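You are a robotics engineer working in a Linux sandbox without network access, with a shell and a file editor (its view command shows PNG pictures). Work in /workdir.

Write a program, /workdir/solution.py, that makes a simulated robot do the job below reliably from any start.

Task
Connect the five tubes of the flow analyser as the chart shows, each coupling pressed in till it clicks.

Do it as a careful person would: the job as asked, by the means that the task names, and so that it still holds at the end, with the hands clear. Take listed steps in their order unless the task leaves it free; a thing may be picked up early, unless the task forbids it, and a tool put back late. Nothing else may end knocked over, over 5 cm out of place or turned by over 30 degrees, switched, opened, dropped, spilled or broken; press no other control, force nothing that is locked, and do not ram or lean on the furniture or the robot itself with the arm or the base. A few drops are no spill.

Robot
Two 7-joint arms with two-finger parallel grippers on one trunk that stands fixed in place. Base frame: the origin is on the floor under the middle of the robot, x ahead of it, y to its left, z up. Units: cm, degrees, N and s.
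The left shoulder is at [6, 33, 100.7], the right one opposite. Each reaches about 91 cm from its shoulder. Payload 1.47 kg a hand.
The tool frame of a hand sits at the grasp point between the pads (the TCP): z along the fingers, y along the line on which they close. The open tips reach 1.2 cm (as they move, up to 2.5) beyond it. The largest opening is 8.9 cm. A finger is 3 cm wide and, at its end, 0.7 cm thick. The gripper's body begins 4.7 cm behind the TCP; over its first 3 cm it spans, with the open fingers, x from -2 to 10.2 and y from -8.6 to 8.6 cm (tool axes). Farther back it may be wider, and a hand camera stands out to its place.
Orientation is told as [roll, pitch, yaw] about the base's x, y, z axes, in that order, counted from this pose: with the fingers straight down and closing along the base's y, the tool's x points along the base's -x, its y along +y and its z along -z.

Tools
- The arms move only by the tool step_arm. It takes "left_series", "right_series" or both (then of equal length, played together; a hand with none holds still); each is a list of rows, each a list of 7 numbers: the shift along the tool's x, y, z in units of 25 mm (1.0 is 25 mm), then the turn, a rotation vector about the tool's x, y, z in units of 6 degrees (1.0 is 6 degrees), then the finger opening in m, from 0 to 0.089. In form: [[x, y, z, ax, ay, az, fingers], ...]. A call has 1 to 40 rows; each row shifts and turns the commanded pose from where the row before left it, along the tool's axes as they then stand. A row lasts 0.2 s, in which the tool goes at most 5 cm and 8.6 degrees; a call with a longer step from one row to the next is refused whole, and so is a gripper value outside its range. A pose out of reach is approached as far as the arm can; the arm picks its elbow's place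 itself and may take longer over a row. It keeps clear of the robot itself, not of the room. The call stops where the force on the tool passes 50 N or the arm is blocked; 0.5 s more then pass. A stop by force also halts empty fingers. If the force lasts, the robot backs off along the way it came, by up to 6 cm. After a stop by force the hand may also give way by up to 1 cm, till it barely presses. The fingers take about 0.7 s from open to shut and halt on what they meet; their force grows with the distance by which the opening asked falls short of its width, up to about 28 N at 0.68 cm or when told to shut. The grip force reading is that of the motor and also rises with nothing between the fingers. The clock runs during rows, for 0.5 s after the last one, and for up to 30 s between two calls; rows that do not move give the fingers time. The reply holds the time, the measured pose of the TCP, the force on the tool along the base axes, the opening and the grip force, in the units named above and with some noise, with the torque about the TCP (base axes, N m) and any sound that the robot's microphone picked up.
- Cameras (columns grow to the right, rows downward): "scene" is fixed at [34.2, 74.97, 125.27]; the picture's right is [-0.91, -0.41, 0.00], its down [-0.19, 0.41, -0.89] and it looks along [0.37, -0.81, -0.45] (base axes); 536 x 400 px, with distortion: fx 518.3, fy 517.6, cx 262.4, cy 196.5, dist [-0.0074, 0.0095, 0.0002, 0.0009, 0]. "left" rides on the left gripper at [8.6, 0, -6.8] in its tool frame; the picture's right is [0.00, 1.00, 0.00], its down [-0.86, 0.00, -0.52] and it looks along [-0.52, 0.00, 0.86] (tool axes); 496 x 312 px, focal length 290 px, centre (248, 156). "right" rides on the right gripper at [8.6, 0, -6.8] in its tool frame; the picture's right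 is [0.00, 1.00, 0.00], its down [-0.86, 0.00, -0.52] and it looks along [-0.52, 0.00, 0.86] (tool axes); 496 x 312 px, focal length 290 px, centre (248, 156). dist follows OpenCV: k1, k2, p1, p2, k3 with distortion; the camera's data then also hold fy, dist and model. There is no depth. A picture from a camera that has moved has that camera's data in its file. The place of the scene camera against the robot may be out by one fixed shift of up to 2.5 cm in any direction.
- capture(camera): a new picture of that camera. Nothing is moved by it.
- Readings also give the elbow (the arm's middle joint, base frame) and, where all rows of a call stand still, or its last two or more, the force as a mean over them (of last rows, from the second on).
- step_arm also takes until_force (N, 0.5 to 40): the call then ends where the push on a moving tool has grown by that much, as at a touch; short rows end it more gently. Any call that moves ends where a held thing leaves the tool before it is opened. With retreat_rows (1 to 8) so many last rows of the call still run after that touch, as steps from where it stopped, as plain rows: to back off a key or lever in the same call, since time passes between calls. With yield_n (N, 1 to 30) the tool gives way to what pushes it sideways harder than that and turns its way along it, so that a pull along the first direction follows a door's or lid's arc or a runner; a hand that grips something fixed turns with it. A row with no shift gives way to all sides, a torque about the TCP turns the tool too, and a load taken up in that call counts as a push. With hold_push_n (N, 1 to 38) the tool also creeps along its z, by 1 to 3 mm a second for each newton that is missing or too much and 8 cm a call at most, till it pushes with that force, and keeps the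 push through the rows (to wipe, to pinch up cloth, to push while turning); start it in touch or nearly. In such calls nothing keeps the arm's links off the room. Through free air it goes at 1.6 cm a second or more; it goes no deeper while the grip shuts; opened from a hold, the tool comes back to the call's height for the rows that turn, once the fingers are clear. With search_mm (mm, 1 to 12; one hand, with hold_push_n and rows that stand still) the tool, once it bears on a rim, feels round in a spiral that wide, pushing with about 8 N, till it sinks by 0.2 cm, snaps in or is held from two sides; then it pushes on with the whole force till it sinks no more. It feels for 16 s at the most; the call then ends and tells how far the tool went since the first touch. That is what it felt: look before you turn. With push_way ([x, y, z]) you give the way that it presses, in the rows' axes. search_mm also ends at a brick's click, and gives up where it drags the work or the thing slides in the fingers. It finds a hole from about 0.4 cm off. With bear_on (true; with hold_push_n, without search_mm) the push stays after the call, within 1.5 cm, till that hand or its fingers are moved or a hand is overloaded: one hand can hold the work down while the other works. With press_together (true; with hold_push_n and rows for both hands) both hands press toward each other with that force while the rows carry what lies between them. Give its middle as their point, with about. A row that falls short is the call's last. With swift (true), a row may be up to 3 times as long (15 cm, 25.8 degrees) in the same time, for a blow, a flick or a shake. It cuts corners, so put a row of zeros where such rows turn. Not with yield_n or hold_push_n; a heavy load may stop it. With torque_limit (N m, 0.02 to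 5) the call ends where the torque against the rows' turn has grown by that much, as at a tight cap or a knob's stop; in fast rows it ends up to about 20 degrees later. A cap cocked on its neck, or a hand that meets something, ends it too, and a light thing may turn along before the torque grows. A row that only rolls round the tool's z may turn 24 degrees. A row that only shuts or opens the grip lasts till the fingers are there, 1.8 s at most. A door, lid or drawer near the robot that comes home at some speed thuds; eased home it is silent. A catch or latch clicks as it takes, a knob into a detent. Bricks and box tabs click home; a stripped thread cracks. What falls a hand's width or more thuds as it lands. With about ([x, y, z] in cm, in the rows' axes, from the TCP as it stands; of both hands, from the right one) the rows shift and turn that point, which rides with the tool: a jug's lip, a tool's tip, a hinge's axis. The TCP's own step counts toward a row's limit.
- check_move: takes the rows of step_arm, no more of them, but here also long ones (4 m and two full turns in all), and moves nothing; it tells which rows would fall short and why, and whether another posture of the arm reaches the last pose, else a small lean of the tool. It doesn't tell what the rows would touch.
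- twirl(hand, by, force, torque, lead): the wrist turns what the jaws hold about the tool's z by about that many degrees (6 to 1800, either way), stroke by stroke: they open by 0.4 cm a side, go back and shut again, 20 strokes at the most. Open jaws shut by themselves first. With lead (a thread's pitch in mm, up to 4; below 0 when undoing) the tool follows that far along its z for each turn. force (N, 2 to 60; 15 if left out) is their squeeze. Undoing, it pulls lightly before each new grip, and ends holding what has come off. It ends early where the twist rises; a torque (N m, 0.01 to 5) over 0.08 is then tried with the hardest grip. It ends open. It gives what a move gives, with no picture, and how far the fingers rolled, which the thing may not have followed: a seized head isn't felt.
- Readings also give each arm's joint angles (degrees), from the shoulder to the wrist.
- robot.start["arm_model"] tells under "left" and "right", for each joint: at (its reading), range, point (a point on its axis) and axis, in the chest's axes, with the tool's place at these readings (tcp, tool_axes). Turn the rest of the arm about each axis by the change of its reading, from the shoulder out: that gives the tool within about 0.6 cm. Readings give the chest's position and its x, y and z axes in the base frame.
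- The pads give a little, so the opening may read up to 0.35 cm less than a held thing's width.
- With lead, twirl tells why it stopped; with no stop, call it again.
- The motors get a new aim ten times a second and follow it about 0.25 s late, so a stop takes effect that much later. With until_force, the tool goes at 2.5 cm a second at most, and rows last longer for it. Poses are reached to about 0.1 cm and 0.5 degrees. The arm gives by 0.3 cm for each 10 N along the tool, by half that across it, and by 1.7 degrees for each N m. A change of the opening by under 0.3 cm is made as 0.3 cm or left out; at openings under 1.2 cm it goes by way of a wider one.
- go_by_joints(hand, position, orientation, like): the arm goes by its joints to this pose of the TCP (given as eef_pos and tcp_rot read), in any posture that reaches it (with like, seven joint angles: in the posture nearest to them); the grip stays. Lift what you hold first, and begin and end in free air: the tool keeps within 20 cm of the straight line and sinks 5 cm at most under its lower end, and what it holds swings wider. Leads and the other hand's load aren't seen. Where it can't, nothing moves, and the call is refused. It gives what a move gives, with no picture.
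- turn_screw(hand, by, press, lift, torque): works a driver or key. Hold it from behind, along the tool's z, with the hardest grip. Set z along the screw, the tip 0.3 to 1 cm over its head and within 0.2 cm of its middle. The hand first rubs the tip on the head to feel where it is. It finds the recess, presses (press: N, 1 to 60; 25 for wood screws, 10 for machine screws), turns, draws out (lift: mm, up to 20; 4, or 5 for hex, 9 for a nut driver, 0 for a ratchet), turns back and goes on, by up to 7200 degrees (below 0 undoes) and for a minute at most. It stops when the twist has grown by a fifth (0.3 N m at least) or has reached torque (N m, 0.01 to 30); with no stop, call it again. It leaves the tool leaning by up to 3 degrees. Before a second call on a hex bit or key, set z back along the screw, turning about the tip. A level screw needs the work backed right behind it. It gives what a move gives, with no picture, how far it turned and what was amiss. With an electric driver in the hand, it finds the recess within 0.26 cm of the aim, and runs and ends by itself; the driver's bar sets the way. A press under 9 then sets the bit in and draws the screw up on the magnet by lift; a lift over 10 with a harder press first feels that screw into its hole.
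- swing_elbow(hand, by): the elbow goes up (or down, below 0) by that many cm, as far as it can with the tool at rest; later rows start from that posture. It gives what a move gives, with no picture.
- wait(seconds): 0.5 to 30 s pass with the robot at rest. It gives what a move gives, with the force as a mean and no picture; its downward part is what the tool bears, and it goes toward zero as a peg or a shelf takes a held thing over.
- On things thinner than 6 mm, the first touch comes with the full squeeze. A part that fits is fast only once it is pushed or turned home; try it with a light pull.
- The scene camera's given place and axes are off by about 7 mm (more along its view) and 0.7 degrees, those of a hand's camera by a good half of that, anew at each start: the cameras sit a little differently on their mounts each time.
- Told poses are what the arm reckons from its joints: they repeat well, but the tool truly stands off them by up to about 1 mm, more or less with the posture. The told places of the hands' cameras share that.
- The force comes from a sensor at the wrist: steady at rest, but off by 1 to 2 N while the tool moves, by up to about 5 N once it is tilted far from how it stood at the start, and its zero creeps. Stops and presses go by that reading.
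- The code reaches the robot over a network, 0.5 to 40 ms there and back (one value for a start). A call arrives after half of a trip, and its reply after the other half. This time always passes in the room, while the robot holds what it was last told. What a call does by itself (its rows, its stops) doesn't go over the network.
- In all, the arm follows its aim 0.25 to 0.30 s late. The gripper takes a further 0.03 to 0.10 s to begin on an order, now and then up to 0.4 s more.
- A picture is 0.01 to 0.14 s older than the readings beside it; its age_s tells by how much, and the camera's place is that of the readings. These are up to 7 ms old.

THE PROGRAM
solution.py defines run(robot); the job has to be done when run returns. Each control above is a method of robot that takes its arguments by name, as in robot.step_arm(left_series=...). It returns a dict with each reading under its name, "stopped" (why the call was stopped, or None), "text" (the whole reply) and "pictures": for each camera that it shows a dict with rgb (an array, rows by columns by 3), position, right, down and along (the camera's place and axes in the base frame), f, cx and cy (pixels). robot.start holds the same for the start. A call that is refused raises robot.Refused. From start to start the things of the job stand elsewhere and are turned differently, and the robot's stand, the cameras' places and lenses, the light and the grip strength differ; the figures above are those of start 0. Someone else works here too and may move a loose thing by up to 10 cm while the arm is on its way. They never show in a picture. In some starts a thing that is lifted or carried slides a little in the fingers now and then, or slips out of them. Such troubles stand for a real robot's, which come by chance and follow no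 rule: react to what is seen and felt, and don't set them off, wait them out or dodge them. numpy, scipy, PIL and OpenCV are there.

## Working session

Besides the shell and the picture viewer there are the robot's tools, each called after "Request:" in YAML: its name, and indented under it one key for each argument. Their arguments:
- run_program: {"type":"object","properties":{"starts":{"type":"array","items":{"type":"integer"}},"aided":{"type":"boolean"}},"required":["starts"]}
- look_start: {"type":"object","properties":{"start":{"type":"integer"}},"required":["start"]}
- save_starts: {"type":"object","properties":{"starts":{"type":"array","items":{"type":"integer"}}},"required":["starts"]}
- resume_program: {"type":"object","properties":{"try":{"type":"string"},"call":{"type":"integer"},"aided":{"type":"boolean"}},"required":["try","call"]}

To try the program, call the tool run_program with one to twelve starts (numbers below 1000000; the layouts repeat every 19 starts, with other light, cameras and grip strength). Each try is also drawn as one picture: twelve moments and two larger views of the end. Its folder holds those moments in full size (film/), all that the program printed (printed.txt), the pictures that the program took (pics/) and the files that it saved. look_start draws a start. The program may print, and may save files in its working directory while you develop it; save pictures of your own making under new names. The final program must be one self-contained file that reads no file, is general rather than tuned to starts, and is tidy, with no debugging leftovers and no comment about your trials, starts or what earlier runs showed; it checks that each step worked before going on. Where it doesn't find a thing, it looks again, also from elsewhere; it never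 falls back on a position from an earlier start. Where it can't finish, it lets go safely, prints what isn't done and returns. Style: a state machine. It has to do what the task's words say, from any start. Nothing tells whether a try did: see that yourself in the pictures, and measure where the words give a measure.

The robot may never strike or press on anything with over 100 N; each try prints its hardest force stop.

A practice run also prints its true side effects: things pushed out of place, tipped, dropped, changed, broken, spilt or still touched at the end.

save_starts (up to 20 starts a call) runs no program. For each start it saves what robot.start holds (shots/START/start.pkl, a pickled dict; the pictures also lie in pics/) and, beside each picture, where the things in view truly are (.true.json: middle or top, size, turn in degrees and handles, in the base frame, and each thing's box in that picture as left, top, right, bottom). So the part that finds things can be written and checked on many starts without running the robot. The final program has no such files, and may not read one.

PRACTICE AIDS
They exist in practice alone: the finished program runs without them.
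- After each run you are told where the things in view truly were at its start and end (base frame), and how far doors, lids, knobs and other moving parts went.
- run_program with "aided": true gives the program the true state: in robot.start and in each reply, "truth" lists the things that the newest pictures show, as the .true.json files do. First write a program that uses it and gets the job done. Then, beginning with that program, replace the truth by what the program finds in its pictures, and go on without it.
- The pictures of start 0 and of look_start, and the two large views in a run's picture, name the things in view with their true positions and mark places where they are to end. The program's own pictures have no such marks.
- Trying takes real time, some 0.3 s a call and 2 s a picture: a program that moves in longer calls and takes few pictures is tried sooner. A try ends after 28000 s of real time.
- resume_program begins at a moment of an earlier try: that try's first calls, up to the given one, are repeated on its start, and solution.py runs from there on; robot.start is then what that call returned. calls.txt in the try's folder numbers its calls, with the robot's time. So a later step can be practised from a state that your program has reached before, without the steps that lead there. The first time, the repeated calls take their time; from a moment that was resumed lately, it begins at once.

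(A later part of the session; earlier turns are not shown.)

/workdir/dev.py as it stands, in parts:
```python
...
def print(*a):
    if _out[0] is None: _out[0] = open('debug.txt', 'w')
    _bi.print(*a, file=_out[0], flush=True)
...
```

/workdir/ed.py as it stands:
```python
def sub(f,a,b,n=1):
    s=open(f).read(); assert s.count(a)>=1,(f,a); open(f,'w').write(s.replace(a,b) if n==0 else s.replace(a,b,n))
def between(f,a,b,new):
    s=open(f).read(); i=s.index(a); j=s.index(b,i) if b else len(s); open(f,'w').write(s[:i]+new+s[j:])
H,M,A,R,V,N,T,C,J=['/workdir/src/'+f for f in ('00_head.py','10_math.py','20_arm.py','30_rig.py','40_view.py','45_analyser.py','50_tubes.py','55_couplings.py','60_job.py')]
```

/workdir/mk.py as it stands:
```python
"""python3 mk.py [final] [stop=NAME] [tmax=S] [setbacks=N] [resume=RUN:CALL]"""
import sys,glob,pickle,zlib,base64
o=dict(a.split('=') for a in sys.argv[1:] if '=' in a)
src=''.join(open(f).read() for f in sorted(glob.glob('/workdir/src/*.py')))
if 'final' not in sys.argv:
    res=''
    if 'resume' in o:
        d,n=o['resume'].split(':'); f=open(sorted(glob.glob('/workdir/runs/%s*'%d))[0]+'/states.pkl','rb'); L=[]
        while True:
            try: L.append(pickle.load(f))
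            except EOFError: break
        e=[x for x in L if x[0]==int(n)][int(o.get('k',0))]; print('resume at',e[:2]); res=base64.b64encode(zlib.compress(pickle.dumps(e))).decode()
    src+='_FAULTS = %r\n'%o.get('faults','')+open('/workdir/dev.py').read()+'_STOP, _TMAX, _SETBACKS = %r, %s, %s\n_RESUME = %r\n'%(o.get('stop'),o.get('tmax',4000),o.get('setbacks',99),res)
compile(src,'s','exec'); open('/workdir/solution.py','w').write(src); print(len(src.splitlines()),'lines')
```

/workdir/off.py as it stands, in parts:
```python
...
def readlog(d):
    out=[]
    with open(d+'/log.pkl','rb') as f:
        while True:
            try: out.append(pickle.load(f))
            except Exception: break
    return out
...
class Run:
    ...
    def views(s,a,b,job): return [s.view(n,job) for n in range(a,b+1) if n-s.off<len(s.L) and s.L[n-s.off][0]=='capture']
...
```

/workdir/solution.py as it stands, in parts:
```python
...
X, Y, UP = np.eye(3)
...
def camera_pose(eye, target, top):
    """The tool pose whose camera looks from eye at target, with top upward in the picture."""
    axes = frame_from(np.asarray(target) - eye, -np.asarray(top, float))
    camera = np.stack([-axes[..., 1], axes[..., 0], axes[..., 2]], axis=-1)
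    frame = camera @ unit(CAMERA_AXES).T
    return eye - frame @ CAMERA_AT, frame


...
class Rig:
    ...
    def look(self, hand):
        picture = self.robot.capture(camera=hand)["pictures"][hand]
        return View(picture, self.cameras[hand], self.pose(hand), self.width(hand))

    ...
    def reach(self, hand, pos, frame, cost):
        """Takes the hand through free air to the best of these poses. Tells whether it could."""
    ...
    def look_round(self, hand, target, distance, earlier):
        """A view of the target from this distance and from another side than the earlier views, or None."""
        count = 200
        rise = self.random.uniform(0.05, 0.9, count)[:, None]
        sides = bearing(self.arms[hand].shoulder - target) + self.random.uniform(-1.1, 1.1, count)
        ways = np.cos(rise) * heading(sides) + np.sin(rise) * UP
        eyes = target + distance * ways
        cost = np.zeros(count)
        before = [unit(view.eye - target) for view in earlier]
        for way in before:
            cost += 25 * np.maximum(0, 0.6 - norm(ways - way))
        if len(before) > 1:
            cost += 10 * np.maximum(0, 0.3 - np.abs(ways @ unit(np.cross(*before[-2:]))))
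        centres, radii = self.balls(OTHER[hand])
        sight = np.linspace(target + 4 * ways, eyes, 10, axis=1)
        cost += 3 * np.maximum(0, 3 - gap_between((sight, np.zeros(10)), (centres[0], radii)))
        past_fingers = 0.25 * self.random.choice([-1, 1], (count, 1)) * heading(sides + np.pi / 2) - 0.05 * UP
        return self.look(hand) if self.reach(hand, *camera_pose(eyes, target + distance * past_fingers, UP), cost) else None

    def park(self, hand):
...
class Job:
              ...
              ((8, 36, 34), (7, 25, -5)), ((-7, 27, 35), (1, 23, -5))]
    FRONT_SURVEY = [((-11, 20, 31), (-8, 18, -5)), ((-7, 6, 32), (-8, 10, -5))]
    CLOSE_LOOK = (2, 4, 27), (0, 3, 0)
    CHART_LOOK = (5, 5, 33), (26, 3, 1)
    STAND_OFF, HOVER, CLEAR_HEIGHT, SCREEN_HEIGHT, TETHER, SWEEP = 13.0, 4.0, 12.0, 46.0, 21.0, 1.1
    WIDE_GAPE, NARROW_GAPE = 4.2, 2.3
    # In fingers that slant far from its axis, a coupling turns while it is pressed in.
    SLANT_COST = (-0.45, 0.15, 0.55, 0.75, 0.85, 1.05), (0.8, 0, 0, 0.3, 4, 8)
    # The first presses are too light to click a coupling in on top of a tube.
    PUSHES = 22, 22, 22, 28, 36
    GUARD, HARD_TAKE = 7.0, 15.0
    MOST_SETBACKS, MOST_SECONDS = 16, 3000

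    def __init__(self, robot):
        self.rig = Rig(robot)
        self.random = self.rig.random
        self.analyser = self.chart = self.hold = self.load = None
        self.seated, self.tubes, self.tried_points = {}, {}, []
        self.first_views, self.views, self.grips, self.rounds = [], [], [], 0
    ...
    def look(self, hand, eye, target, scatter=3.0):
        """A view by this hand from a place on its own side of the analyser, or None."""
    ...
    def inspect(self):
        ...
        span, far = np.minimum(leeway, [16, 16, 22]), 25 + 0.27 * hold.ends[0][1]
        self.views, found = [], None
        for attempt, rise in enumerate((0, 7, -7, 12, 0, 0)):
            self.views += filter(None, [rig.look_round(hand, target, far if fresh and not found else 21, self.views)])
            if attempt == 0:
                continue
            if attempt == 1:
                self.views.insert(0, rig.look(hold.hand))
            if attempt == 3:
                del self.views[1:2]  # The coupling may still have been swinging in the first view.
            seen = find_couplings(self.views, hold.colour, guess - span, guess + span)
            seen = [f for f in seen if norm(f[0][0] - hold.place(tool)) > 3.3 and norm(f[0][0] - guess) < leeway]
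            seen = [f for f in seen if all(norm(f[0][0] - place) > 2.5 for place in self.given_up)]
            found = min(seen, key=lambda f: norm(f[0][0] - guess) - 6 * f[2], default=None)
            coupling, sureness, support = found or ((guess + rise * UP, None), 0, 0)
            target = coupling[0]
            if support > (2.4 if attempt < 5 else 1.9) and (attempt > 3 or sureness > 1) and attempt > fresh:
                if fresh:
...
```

View /workdir/v/a.png

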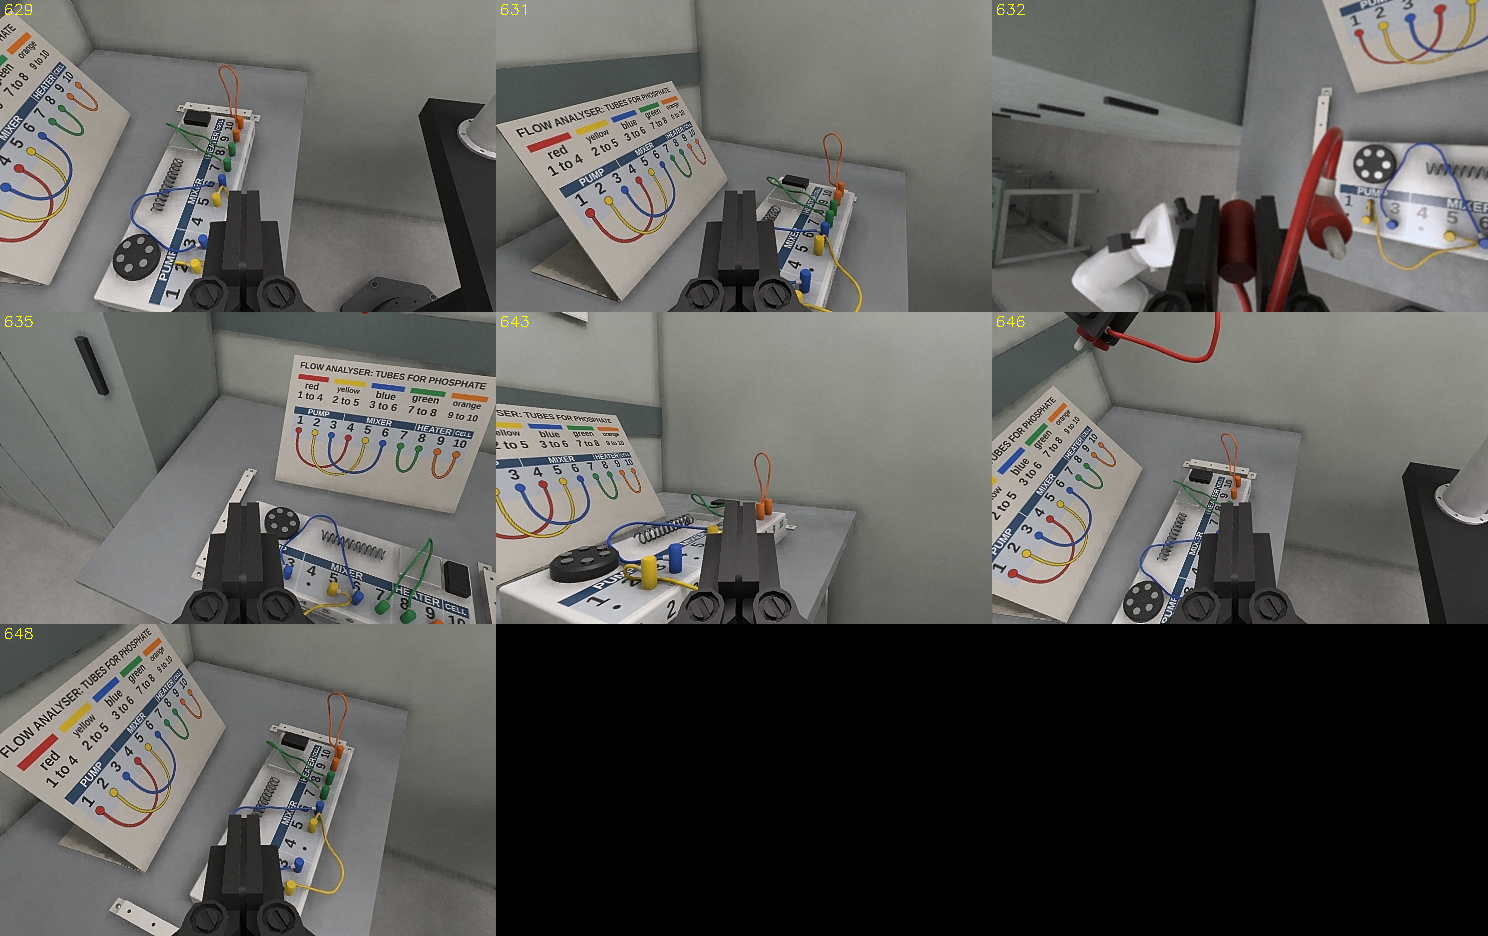

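```bash
cd /workdir && cat > /tmp/x.py <<'E'
from off import *
import glob
for d in sorted(glob.glob('/workdir/runs/02[789]_*')):
    L=readlog(d); prev=L[0][2]; print(d[-12:])
    for k,(nm,kw,rep) in enumerate(L[1:],1):
        if isinstance(rep,str) or 'left_eef_pos' not in rep: continue
        if 'search_mm' in kw:
            h='left' if 'left_series' in kw else 'right'
            snap='snap' in str(rep.get('heard'))
            if not snap or k%7==0:
                print('  ',k,h[0],kw['hold_push_n'],'snap' if snap else '----','dt%.0f'%(rep['t']-prev['t']),'move',np.round(np.array(rep[h+'_eef_pos'])-prev[h+'_eef_pos'],2),'F0',prev[h+'_contact_force'],'F',rep[h+'_contact_force'],str(rep['stopped'])[:60],[ (a,rep[a]) for a in rep if 'went' in a])
        prev=rep
    del L
E
python3 - < /tmp/x.py | cut -c1-260; grep -n "hold_push_n" old/src_027/60_job.py old/src_028/60_job.py
```

```text
027_start115
   399 r 37 snap dt4 move [ 0.09 -0.05 -1.19] F0 [-2.5, 0.3, -0.5] F [-3.5, -0.5, 0.6] stopped in row 6 (right hand): it sank and bears again, or i [('the right tool went since the first touch', [0.05, -0.02, -0.96])]
027_start117
   154 l 37 snap dt4 move [ 0.08 -0.01 -1.56] F0 [-0.1, 0.0, 0.5] F [0.2, 0.0, 0.4] stopped in row 6 (left hand): it sank and bears again, or is [('the left tool went since the first touch', [0.01, -0.01, -1.43])]
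027_start119
   117 r 37 ---- dt7 move [-0.39  0.15 -0.57] F0 [0.1, -0.5, -0.4] F [1.1, -0.6, 0.0] stopped in row 6 (right hand): it sank and bears again, or i [('the right tool went since the first touch', [-0.37, 0.16, -0.54])]
028_start121
   168 r 37 snap dt3 move [ 0.06  0.01 -1.07] F0 [-1.1, 1.4, 0.8] F [-2.5, -0.4, 2.4] stopped in row 6 (right hand): it sank and bears again, or i [('the right tool went since the first touch', [0.04, 0.04, -1.0])]
   330 l 37 ---- dt17 move [-0.27  0.65 -0.26] F0 [-0.2, -0.9, 1.0] F [11.4, -0.9, 7.0] None [('the left tool went since the first touch', [-0.29, 0.62, -0.14])]
   338 l 37 ---- dt17 move [ 0.73  0.32 -0.3 ] F0 [-0.6, 0.0, 1.0] F [-2.5, 3.8, 7.3] None [('the left tool went since the first touch', [0.73, 0.29, -0.27])]
   346 l 37 ---- dt17 move [ 0.26  0.32 -0.12] F0 [-0.4, 0.0, 1.5] F [2.1, -1.2, 8.4] None [('the left tool went since the first touch', [0.2, 0.35, -0.05])]
   358 l 37 ---- dt17 move [ 0.04  0.49 -0.14] F0 [-0.5, 0.1, 1.6] F [-5.7, 1.5, 9.8] None [('the left tool went since the first touch', [0.02, 0.5, -0.08])]
   574 l 37 snap dt4 move [ 0.   -0.01 -1.14] F0 [-0.3, 0.7, 1.3] F [0.2, 0.0, 0.2] stopped in row 6 (left hand): it sank and bears again, or is [('the left tool went since the first touch', [0.01, 0.01, -0.99])]
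   1057 r 37 ---- dt17 move [ 0.06  0.68 -0.59] F0 [-1.3, -0.3, 0.5] F [-3.9, -4.0, 7.2] None [('the right tool went since the first touch', [0.05, 0.7, -0.57])]
   1065 r 37 ---- dt14 move [ 0.16  1.11 -0.26] F0 [-1.3, -0.3, 1.2] F [-2.8, -0.4, 3.4] stopped in row 6 (right hand): it sank and bears again, or i [('the right tool went since the first touch', [0.16, 1.08, -0.27])]
   1073 r 37 ---- dt12 move [-0.28  0.07 -0.67] F0 [-1.5, -0.1, 0.5] F [-1.7, -0.4, 2.5] stopped in row 6 (right hand): it sank and bears again, or i [('the right tool went since the first touch', [-0.32, 0.06, -0.63])]
028_start123
   245 l 37 snap dt4 move [-0.03  0.07 -1.15] F0 [0.1, -0.2, 0.3] F [-0.3, -0.5, 1.9] stopped in row 6 (left hand): it sank and bears again, or is [('the left tool went since the first touch', [-0.04, 0.09, -1.14])]
   525 r 37 snap dt4 move [-0.15 -0.05 -1.18] F0 [0.0, 0.7, -0.4] F [0.8, 0.6, 0.1] stopped in row 6 (right hand): it sank and bears again, or i [('the right tool went since the first touch', [-0.17, -0.05, -1.16])]
   793 r 37 ---- dt4 move [ 0.18  0.05 -0.95] F0 [0.9, -0.1, -0.2] F [1.0, -0.2, -0.2] stopped in row 6 (right hand): it sank and bears again, or i [('the right tool went since the first touch', [0.19, 0.05, -0.73])]
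   801 r 37 ---- dt8 move [ 0.17  0.04 -0.58] F0 [0.6, 0.1, 0.0] F [1.1, 0.7, -0.3] stopped in row 6 (right hand): it sank and bears again, or i [('the right tool went since the first touch', [0.13, 0.05, -0.55])]
   809 r 37 ---- dt10 move [ 0.02 -0.03 -0.49] F0 [0.8, 0.3, -0.7] F [1.0, 0.0, -0.2] stopped in row 6 (right hand): it sank and bears again, or i [('the right tool went since the first touch', [0.07, -0.04, -0.28])]
   817 r 37 ---- dt17 move [ 0.13 -0.01 -0.34] F0 [0.5, 0.2, -0.1] F [1.3, 4.1, 4.4] None [('the right tool went since the first touch', [0.16, 0.0, -0.15])]
   825 r 37 ---- dt16 move [-0.17 -0.15 -0.49] F0 [-0.7, -0.7, 1.0] F [0.4, -0.2, 0.3] stopped in row 6 (right hand): it sank and bears again, or i [('the right tool went since the first touch', [-0.16, -0.12, -0.45])]
028_start124
   149 l 37 ---- dt4 move [ 0.11  0.05 -1.28] F0 [0.6, 0.3, 2.0] F [0.6, 0.1, 2.3] stopped in row 6 (left hand): it sank and bears again, or is [('the left tool went since the first touch', [0.02, 0.07, -1.15])]
   157 l 37 ---- dt4 move [-0.02  0.11 -0.91] F0 [0.4, -0.2, 0.6] F [0.4, 0.1, 2.1] stopped in row 6 (left hand): it sank and bears again, or is [('the left tool went since the first touch', [-0.02, 0.14, -0.84])]
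   315 r 37 snap dt4 move [-0.01  0.04 -1.37] F0 [-0.1, 0.2, 1.5] F [0.0, 0.6, 2.5] stopped in row 6 (right hand): it sank and bears again, or i [('the right tool went since the first touch', [-0.01, 0.04, -1.25])]
   438 l 37 ---- dt4 move [-0.07 -0.02 -0.83] F0 [0.8, -1.4, 0.4] F [0.6, -0.6, 2.1] stopped in row 6 (left hand): it sank and bears again, or is [('the left tool went since the first touch', [-0.07, 0.02, -0.62])]
   446 l 37 ---- dt7 move [-0.1  -0.04 -0.95] F0 [0.5, -1.0, 0.2] F [0.8, -0.9, 0.2] stopped in row 6 (left hand): it sank and bears again, or is [('the left tool went since the first touch', [-0.11, -0.04, -0.79])]
   454 l 37 ---- dt7 move [-0.4   0.3  -0.62] F0 [0.8, -1.3, 0.7] F [1.1, -1.2, 0.4] stopped in row 6 (left hand): it sank and bears again, or is [('the left tool went since the first touch', [-0.38, 0.24, -0.59])]
   462 l 37 ---- dt17 move [-0.55  0.45 -0.56] F0 [1.2, -0.9, 0.6] F [-3.6, 2.4, 12.8] None [('the left tool went since the first touch', [-0.54, 0.45, -0.49])]
   470 l 37 ---- dt17 move [-0.99  0.42 -0.32] F0 [1.8, -1.3, 0.6] F [2.4, 1.0, 10.1] None [('the left tool went since the first touch', [-0.98, 0.4, -0.32])]
   567 r 37 snap dt3 move [ 0.02  0.   -1.1 ] F0 [-1.2, -0.7, 1.2] F [-3.4, -1.4, 3.6] stopped in row 6 (right hand): it sank and bears again, or i [('the right tool went since the first touch', [-0.02, -0.01, -1.05])]
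   904 r 37 ---- dt4 move [-0.07 -0.07 -0.91] F0 [0.4, -0.2, 0.5] F [-1.9, -1.1, 3.0] stopped in row 6 (right hand): it sank and bears again, or i [('the right tool went since the first touch', [-0.05, 0.0, -0.67])]
   912 r 37 ---- dt9 move [-0.54 -0.28 -0.61] F0 [-0.5, -0.5, 1.4] F [1.3, 0.4, 0.4] stopped in row 6 (right hand): it sank and bears again, or i [('the right tool went since the first touch', [-0.54, -0.26, -0.6])]
   920 r 37 ---- dt16 move [-0.74 -0.43 -0.59] F0 [-0.2, -0.5, 0.9] F [1.0, -0.4, 1.1] stopped in row 6 (right hand): it sank and bears again, or i [('the right tool went since the first touch', [-0.8, -0.44, -0.56])]
   928 r 37 ---- dt17 move [ 0.66 -0.09 -0.09] F0 [0.2, -0.1, 1.1] F [1.5, 4.3, 7.1] None [('the right tool went since the first touch', [0.62, -0.08, -0.06])]
   936 r 37 ---- dt17 move [ 0.64 -0.01 -0.09] F0 [0.2, -0.4, 1.2] F [-0.7, 3.6, 8.5] None [('the right tool went since the first touch', [0.61, -0.05, -0.06])]
   1120 r 37 snap dt4 move [-0.08  0.03 -1.54] F0 [-1.1, -0.9, 0.5] F [-0.9, -0.3, 0.4] stopped in row 6 (right hand): it sank and bears again, or i [('the right tool went since the first touch', [-0.1, 0.04, -1.35])]
029_start119
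   134 r 10 ---- dt17 move [-0.21 -0.05 -0.7 ] F0 [-1.0, 0.8, 1.4] F [6.7, 0.6, 5.5] None [('the right tool went since the first touch', [-0.21, -0.06, -0.5])]
   135 r 13 ---- dt17 move [ 0.19 -0.03  0.04] F0 [6.7, 0.6, 5.5] F [-0.6, 4.3, 7.9] None [('the right tool went since the first touch', [0.18, -0.02, 0.02])]
   136 r 16 ---- dt17 move [-0.17  0.1  -0.07] F0 [-0.6, 4.3, 7.9] F [3.0, -3.8, 7.1] None [('the right tool went since the first touch', [-0.17, 0.08, -0.04])]
   137 r 19 ---- dt8 move [-0.12 -0.11 -0.04] F0 [3.0, -3.8, 7.1] F [1.1, 2.1, 0.6] stopped in row 6 (right hand): it sank and bears again, or i [('the right tool went since the first touch', [-0.09, -0.1, -0.07])]
   150 l 10 ---- dt6 move [-0.12  0.14 -0.67] F0 [0.1, 0.4, 1.1] F [0.4, 0.1, 0.7] stopped in row 6 (left hand): it sank and bears again, or is [('the left tool went since the first touch', [-0.12, 0.13, -0.64])]
   151 l 13 ---- dt6 move [-0.24  0.2  -0.1 ] F0 [0.4, 0.1, 0.7] F [0.7, -0.6, 0.6] stopped in row 6 (left hand): it sank and bears again, or is [('the left tool went since the first touch', [-0.23, 0.19, -0.13])]
   152 l 16 ---- dt6 move [-0.13  0.13 -0.01] F0 [0.7, -0.6, 0.6] F [0.5, -0.3, 1.2] stopped in row 6 (left hand): it sank and bears again, or is [('the left tool went since the first touch', [-0.11, 0.11, -0.02])]
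   153 l 19 ---- dt10 move [-0.13  0.   -0.02] F0 [0.5, -0.3, 1.2] F [0.6, -0.4, 1.1] stopped in row 6 (left hand): it sank and bears again, or is [('the left tool went since the first touch', [-0.15, 0.0, 0.01])]
   154 l 22 ---- dt6 move [-0.08  0.07  0.01] F0 [0.6, -0.4, 1.1] F [0.8, -0.6, 0.9] stopped in row 6 (left hand): it sank and bears again, or is [('the left tool went since the first touch', [-0.09, 0.09, -0.01])]
029_start123
   132 r 10 ---- dt17 move [-0.33 -0.04 -0.64] F0 [0.2, 0.4, 0.6] F [3.8, -1.1, 10.1] None [('the right tool went since the first touch', [-0.32, -0.03, -0.43])]
   133 r 13 ---- dt17 move [ 0.07 -0.09  0.  ] F0 [3.8, -1.1, 10.1] F [7.3, 7.9, 7.4] None [('the right tool went since the first touch', [0.07, -0.1, -0.02])]
   134 r 16 ---- dt17 move [ 0.36  0.01 -0.09] F0 [7.3, 7.9, 7.4] F [-2.4, 7.3, 7.4] None [('the right tool went since the first touch', [0.38, 0.01, -0.09])]
   135 r 19 ---- dt17 move [-0.38  0.09  0.  ] F0 [-2.4, 7.3, 7.4] F [7.5, 2.5, 8.5] None [('the right tool went since the first touch', [-0.4, 0.08, 0.0])]
   136 r 22 ---- dt17 move [ 0.23 -0.05 -0.09] F0 [7.5, 2.5, 8.5] F [3.2, 3.2, 6.8] None [('the right tool went since the first touch', [0.24, -0.06, -0.07])]
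   137 r 28 ---- dt17 move [-0.08  0.07 -0.03] F0 [3.2, 3.2, 6.8] F [10.2, 4.3, 5.2] None [('the right tool went since the first touch', [-0.07, 0.07, -0.04])]
   147 r 10 ---- dt17 move [-0.93  0.56 -0.31] F0 [0.4, 0.5, 0.4] F [0.9, 0.9, 0.1] stopped in row 6 (right hand): it sank and bears again, or i [('the right tool went since the first touch', [-0.91, 0.54, -0.28])]
   148 r 13 ---- dt19 move [-0.92  0.75 -1.23] F0 [0.9, 0.9, 0.1] F [0.5, 0.3, 1.0] stopped in row 6 (right hand): it sank and bears again, or i [('the right tool went since the first touch', [-0.93, 0.72, -1.18])]
   149 r 16 ---- dt17 move [-0.24  0.94 -0.04] F0 [0.5, 0.3, 1.0] F [-6.4, 3.9, 7.4] None [('the right tool went since the first touch', [-0.24, 0.92, -0.03])]
   150 r 19 ---- dt17 move [-0.12  0.4  -0.03] F0 [-6.4, 3.9, 7.4] F [1.1, 2.4, 4.7] None [('the right tool went since the first touch', [-0.14, 0.41, -0.02])]
   151 r 22 ---- dt17 move [ 0.18 -0.01 -0.02] F0 [1.1, 2.4, 4.7] F [-0.7, 0.4, 8.6] None [('the right tool went since the first touch', [0.18, -0.01, -0.01])]
   152 r 28 ---- dt14 move [-0.99  0.8   0.03] F0 [-0.7, 0.4, 8.6] F [-2.0, -3.5, 8.3] None [('the right tool went since the first touch', [-0.97, 0.81, 0.01])]
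029_start124
old/src_027/60_job.py:774:                rig.still_rows(hand, 6, hold_push_n=37, push_way=(-UP @ rig.pose(hand)[1]).tolist(), search_mm=6 + attempt,
old/src_028/60_job.py:776:                rig.still_rows(hand, 6, hold_push_n=37, push_way=(-UP @ rig.pose(hand)[1]).tolist(), search_mm=6 + attempt,
```

```bash
cd /workdir && cp -r src old/src_029 && cat > /tmp/x.py <<'E'
from ed import *
sub(J,'''    # The first presses are too light to click a coupling in on top of a tube.
    PUSHES = 22, 22, 22, 28, 36
''','''    # The force of each press in turn; the lighter ones are less apt to click a coupling in on top of a tube.
    PUSHES = 32, 32, 35, 37, 37
''')
sub(J,'''            if attempt == 3:
                del self.views[1:2]  #''','''            if attempt == 3 and len(self.views) > 3:
                del self.views[1]  #''')
sub(R,'''        """A view of the target from this distance and from another side than the earlier views, or None."""
        count = 200
''','''        """A view of the target from this distance, or nearer if need be, and from another side than the earlier ones; or None."""
        count = 320
        nearer = self.random.choice([0, 0, 0, 0.45, 0.9], (count, 1)) * max(0, distance - 20)
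''')
sub(R,'''        eyes = target + distance * ways
        cost = np.zeros(count)
''','''        eyes, cost = target + (distance - nearer) * ways, 0.7 * nearer[:, 0]
''')
sub(R,'''        return self.look(hand) if self.reach(hand, *camera_pose(eyes, target + distance * past_fingers, UP), cost) else None
''','''        poses = camera_pose(eyes, target + (distance - nearer) * past_fingers, UP)
        return self.look(hand) if self.reach(hand, *poses, cost) else None
''')
E
python3 - < /tmp/x.py; python3 mk.py final; python3 lint.py | grep -v "unused local"; sed -n 1,70p solution.py; awk 'length>130' solution.py; time OMP_NUM_THREADS=1 python3 fake.py 9 | tail -20
```

```text
2329 lines
unused: []
unknown attrs: ['shape']
long lines: 0
"""Connects the five tubes of the flow analyser as its chart shows.

The hands' cameras find the analyser, read the chart and trace the tubes. Then, tube by tube: one hand pinches the
tube and lifts it, so that its couplings hang free. The other hand takes one coupling, and the first hand lets go and
takes the second. Each hand sets its coupling over the port on its own side and presses it in till it clicks.
After each tube, and after each setback, the table is surveyed afresh.

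Lengths are in cm and angles in radians, unless a name says otherwise.
"""
import itertools

import cv2
import numpy as np
from scipy import ndimage, sparse
from scipy.optimize import least_squares
from scipy.sparse.csgraph import connected_components, dijkstra, minimum_spanning_tree
from scipy.spatial import cKDTree
from scipy.spatial.transform import Rotation

HANDS = ("left", "right")
OTHER = {"left": "right", "right": "left"}
SIDE = {"left": 1.0, "right": -1.0}
COLOURS = ("red", "orange", "yellow", "green", "blue")
X, Y, UP = np.eye(3)

# The analyser, measured from the middle of its row of ports (back, left, up).
PORT_PITCH = 4.0
PORTS = np.array([[0.0, (4.5 - k) * PORT_PITCH, 0.0] for k in range(10)])
TABLE_LEVEL, TABLE_EDGE = -5.0, -13.5
FIXTURES = {
    "table": ((TABLE_EDGE - 2, -50, -80), (70, 50, TABLE_LEVEL)),
    "wall": ((-100, -200, -80), (100, -51, 150)),
    "cabinet": ((0, 52, -80), (100, 200, 150)),
    "case": ((-2.75, -20.8, -6), (14.0, 20.8, 0)),
    "pump": ((6.5, 10.5, -1), (13.5, 17.5, 1.8)),
    "coil": ((8.8, -6.5, -1), (11.5, 6.5, 2.3)),
    "heater and cell": ((7.0, -19.9, -1), (13.0, -8.4, 2.6)),
    "left rail": ((-3.0, 25.2, -6), (24.3, 27.7, -2.9)),
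    "right rail": ((-1.0, -27.7, -6), (16.8, -25.2, -2.9)),
    "feet": ((4.5, -23.3, -6), (6.9, 23.3, -4.5)),
    "left rail's feet": ((-5.0, 25.2, -6), (26.3, 27.7, -4.5)),
    "right rail's feet": ((-3.0, -27.7, -6), (19.0, -25.2, -4.5)),
}
GROUNDS = ["table", "case", "left rail", "right rail"]

# The chart, measured from the middle of its row of dots (into the board, left, up its slope).
CHART_PITCH, CHART_LEAN = 3.78, np.radians(30)
CHART_BOARD = (0, -21.2, -14.6), (12, 21.2, 16)

# A coupling, measured from the middle of its body, and its tube.
BODY_HALF, BODY_RADIUS, TIP_OFFSET = 1.5, 0.75, 2.75
SPIGOT_OFFSET, SPIGOT_REACH = 0.15, 1.35
TUBE_LENGTH, TUBE_RADIUS = 30.0, 0.19
SEATED_DEPTH = 1.15

# The hand, in its tool frame.
FINGER_TIP = 2.47
CAMERA_AT = np.array([8.65, 0.0, -6.78])
CAMERA_AXES = np.array([[0.0, -0.856, -0.517], [1.0, 0.0, 0.0], [0.0, -0.517, 0.856]])
FINGERS_DOWN = np.diag([-1.0, 1.0, -1.0])


class Setback(Exception):
    """A step didn't work out, and the job has to take stock."""


# ---------------------------------------------------------------- geometry

def norm(v):
    return np.linalg.norm(v, axis=-1)
  eyes [[2, 10, 39], [14, 20, 34], [8, 36, 34], [-7, 27, 35], [2, -10, 39], [14, -20, 34], [8, -36, 34], [-7, -27, 35]]
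The green coupling has clicked into port 8.
The green coupling has clicked into port 7.
The orange coupling has clicked into port 10.
The orange coupling has clicked into port 9.
The blue coupling has clicked into port 3.
The blue coupling has clicked into port 6.
The yellow coupling has clicked into port 2.
The yellow coupling has clicked into port 5.
The red coupling has clicked into port 1.
The red coupling has clicked into port 4.
All five tubes are connected.
9 
   green right 30: cvr[-1, -15, 46] L30/102° P2(inf,6) d0/4° L30/103° P1() take[0, 0, 12] s32- L31/94° P1() take[-2, 6, 17] s14- way23e way172 
   orange right 25: cvr[-1, -21, 46] L5/63° P2(inf,4) d0/1° L5/71° P1() take[1, 1, 33] s37+ L31/90° P3(9,6) d0/2° L31/90° P1() take[3, 6, 12] s20- way-15e way-90 
   blue left 25: cvl[-1, 21, 46] L5/121° P2(7,4) d1/8° L5/114° P1() take[2, -4, 41] s43+ L31/84° P3(inf,5) d0/8° L31/84° P1() take[-1, -12, 12] s-9+ way-0e way23 
   yellow left 23: cvl[-1, 21, 46] L7/122° P2(11,4) d1/13° L7/89° P1() take[4, 1, 44] s32+ L31/99° P3(inf,5) d0/5° L31/100° P1() take[-3, -13, 14] s-14+ way8e way23 
   red left 20: cvl[-1, 21, 46] L10/84° P3(14,6) d1/17° L10/76° P1() take[5, -8, 27] s3- L31/105° P2(11,5) d0/7° L31/104° P1() take[-2, -20, 22] s26- way165e way0 
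   t 1072 {'survey': 106, 'pinch': 60, 'lift': 84, 'screen': 116, 'dangle': 42, 'inspect': 170, 'trace': 0, 'present': 59, 'take': 97, 'hand_over': 58, 'carry': 103, 'plug': 57, 'leave': 92, 'lay_loop': 26, 'finish': 2}
   real 91
real	1m32.016s
user	1m27.139s
sys	0m4.525s
```

```bash
cd /workdir && cp solution.py old/solution_final1.py
```

```text
(no output)
```

Request:
run_program:
  starts: [125,126,127]
  aided: false

```text
start 125: the program ran to its end; ended at 1568 s after 707 calls; force stops 0; side effects: none; picture: runs/030_start125/film.png
truly, at the start (base frame, cm): red tube middle [83.1, 5.3, 75.4]; red coupling middle [82.0, 4.5, 73.7], turned -61.0 degrees; yellow tube middle [60.8, 10.7, 74.1]; yellow coupling middle [54.7, 2.9, 73.7], turned 4.0 degrees; yellow coupling middle [66.4, 9.4, 74.5], turned 144.0 degrees; blue tube middle [54.3, 3.3, 75.2]; blue coupling middle [55.5, -5.7, 73.8], turned 32.0 degrees; blue coupling middle [53.8, 13.3, 73.7], turned 7.0 degrees; green tube middle [65.3, -57.5, 74.2]; green coupling middle [63.5, -49.1, 73.8], turned 74.0 degrees; green coupling middle [68.3, -49.5, 73.7], turned -88.0 degrees; orange tube middle [72.2, -38.2, 75.1]; orange coupling middle [60.0, -37.5, 73.8], turned -167.0 degrees
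truly, at the end (base frame, cm): red tube middle [69.0, -3.5, 80.4]; red coupling middle [62.6, 3.3, 79.0], turned 63.0 degrees; red coupling middle [62.5, -8.7, 79.0], turned 51.0 degrees; yellow tube middle [61.2, -3.1, 79.2]; yellow coupling middle [62.0, -0.5, 79.0], turned -89.0 degrees; yellow coupling middle [62.6, -12.6, 79.0], turned 75.0 degrees; blue tube middle [61.2, -12.9, 79.8]; blue coupling middle [62.0, -4.7, 79.0], turned -57.0 degrees; blue coupling middle [62.0, -16.5, 79.0], turned -90.0 degrees; green tube middle [66.6, -27.6, 81.4]; green coupling middle [62.4, -24.8, 79.0], turned 29.0 degrees; green coupling middle [62.4, -20.8, 79.0], turned 12.0 degrees; orange tube middle [55.1, -28.9, 79.0]; orange coupling middle [62.0, -32.6, 79.0], turned -73.0 degrees; orange coupling middle [62.2, -28.3, 79.0], turned -154.0 degrees
The red coupling has clicked into port 1.
The red coupling has clicked into port 4.
The orange coupling has clicked into port 10.
The orange coupling has clicked into port 9.
The blue coupling hasn't clicked into port 3.
The blue coupling hasn't clicked into port 3.
The blue coupling has clicked into port 3.
The blue coupling has clicked into port 6.
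The yellow coupling has clicked into port 5.
The yellow coupling has clicked into port 2.
The green coupling has clicked into port 8.
The green coupling has clicked into port 7.
All five tubes are connected.

start 126: the program ran to its end; ended at 1549 s after 734 calls; force stops 0; side effects: none; picture: runs/030_start126/film.png
truly, at the start (base frame, cm): red tube middle [84.6, 23.6, 76.6]; red coupling middle [80.5, 21.1, 73.7], turned -100.0 degrees; red coupling middle [87.3, 21.5, 73.7], turned 78.0 degrees; yellow tube middle [79.9, 41.1, 74.6]; yellow coupling middle [75.3, 33.5, 73.7], turned 36.0 degrees; yellow coupling middle [80.3, 34.2, 73.8], turned -97.0 degrees; blue tube middle [65.5, 27.6, 74.9]; blue coupling middle [58.3, 32.3, 73.8], turned -161.0 degrees; blue coupling middle [60.9, 23.6, 73.8], turned 44.0 degrees; green tube middle [71.1, -24.9, 74.2]; green coupling middle [57.7, -23.4, 73.9], turned -108.0 degrees; green coupling middle [84.4, -26.4, 73.7], turned 77.0 degrees; orange tube middle [50.5, -25.6, 73.6]; orange coupling middle [60.3, -33.8, 73.8], turned 13.0 degrees; orange coupling middle [53.6, -17.1, 73.8], turned -39.0 degrees
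truly, at the end (base frame, cm): red tube middle [65.8, 10.3, 79.2]; red coupling middle [62.0, 6.5, 79.0], turned -89.0 degrees; red coupling middle [62.6, 18.5, 79.0], turned 94.0 degrees; yellow tube middle [57.8, 9.2, 78.8]; yellow coupling middle [62.5, 2.7, 79.0], turned 124.0 degrees; yellow coupling middle [62.0, 14.5, 79.0], turned -94.0 degrees; blue tube middle [66.2, 3.9, 79.9]; blue coupling middle [62.4, 10.2, 79.0], turned 11.0 degrees; blue coupling middle [62.6, -1.6, 79.0], turned 72.0 degrees; green tube middle [61.1, -7.7, 82.0]; green coupling middle [62.3, -5.2, 79.0], turned 160.0 degrees; green coupling middle [62.6, -9.5, 79.0], turned 83.0 degrees; orange tube middle [55.5, -16.1, 76.6]; orange coupling middle [62.0, -17.6, 79.0], turned -62.0 degrees; orange coupling middle [62.0, -13.4, 79.0], turned -101.0 degrees
The red coupling has clicked into port 1.
The red coupling has clicked into port 4.
The orange coupling has clicked into port 10.
The orange coupling has clicked into port 9.
The blue coupling has clicked into port 3.
The blue coupling has clicked into port 6.
The yellow coupling has clicked into port 2.
The yellow coupling has clicked into port 5.
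The green coupling has clicked into port 8.
The green coupling has clicked into port 7.
All five tubes are connected.

start 127: the program ran to its end; ended at 1979 s after 833 calls; force stops 0; side effects: none; picture: runs/030_start127/film.png
truly, at the start (base frame, cm): red tube middle [79.8, 8.1, 74.3]; red coupling middle [81.6, 13.8, 73.7], turned 126.0 degrees; red coupling middle [80.2, -1.7, 73.8], turned -59.0 degrees; yellow tube middle [55.2, 3.6, 73.6]; yellow coupling middle [55.4, 18.9, 73.7], turned -92.0 degrees; yellow coupling middle [56.1, -8.9, 73.8], turned 17.0 degrees; blue tube middle [52.2, 4.3, 73.8]; blue coupling middle [56.6, -2.6, 73.7], turned 0.0 degrees; blue coupling middle [55.0, 10.3, 73.8], turned -30.0 degrees; green tube middle [59.8, -31.6, 74.9]; green coupling middle [61.1, -40.0, 73.7], turned 93.0 degrees; green coupling middle [68.3, -32.6, 74.0], turned 152.0 degrees; orange tube middle [83.9, -47.8, 73.7]; orange coupling middle [73.9, -45.1, 73.7], turned 152.0 degrees; orange coupling middle [79.5, -44.8, 73.8], turned -153.0 degrees
truly, at the end (base frame, cm): red tube middle [62.7, 5.1, 80.1]; red coupling middle [62.0, -3.5, 79.0], turned -89.0 degrees; red coupling middle [62.5, 8.7, 79.0], turned 127.0 degrees; yellow tube middle [60.9, -2.0, 82.0]; yellow coupling middle [62.6, -7.6, 79.0], turned 62.0 degrees; yellow coupling middle [62.4, 4.2, 79.0], turned 16.0 degrees; blue tube middle [56.6, -5.2, 76.2]; blue coupling middle [62.1, -11.7, 79.0], turned -53.0 degrees; blue coupling middle [62.0, 0.6, 79.0], turned -107.0 degrees; green tube middle [65.2, -12.4, 80.2]; green coupling middle [62.3, -15.2, 79.0], turned -169.0 degrees; green coupling middle [62.6, -19.6, 79.0], turned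 77.0 degrees; orange tube middle [68.7, -29.1, 81.9]; orange coupling middle [62.4, -23.8, 79.0], turned 25.0 degrees; orange coupling middle [62.6, -27.5, 78.9], turned 93.0 degrees
The red coupling has clicked into port 1.
The red coupling hasn't clicked into port 4.
The red coupling has clicked into port 4.
The blue coupling has clicked into port 6.
The blue coupling has clicked into port 3.
The yellow coupling has clicked into port 2.
The yellow coupling has clicked into port 5.
The orange coupling has clicked into port 10.
The orange coupling has clicked into port 9.
The green coupling hasn't clicked into port 8.
The green coupling hasn't clicked into port 8.
The green coupling hasn't clicked into port 8.
The green coupling hasn't clicked into port 8.
The green coupling hasn't clicked into port 8.
Setback: the green coupling doesn't go in.
The green coupling has clicked into port 7.
The green coupling has clicked into port 8.
All five tubes are connected.
```

```bash
cd /workdir; ls runs/030_start125 runs/030_start125/film; for s in 125 126 127; do echo $s; grep -c . runs/030_start$s/calls.txt; grep -i -E "thud|pop|leant|crack" runs/030_start$s/calls.txt | cut -c1-200; done; head -5 runs/030_start125/calls.txt
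```

```text
runs/030_start125:
calls.txt
film
film.png
pics
printed.txt
solution.py

runs/030_start125/film:
00_0s.png
01_52s.png
02_94s.png
03_156s.png
04_232s.png
05_372s.png
06_524s.png
07_791s.png
08_927s.png
09_1141s.png
10_1334s.png
11_1568s.png
125
697
126
723
127
827
1 1.5 s step_arm
2 5.6 s go_by_joints
3 5.6 s capture
4 7.2 s step_arm
5 10.6 s go_by_joints
```

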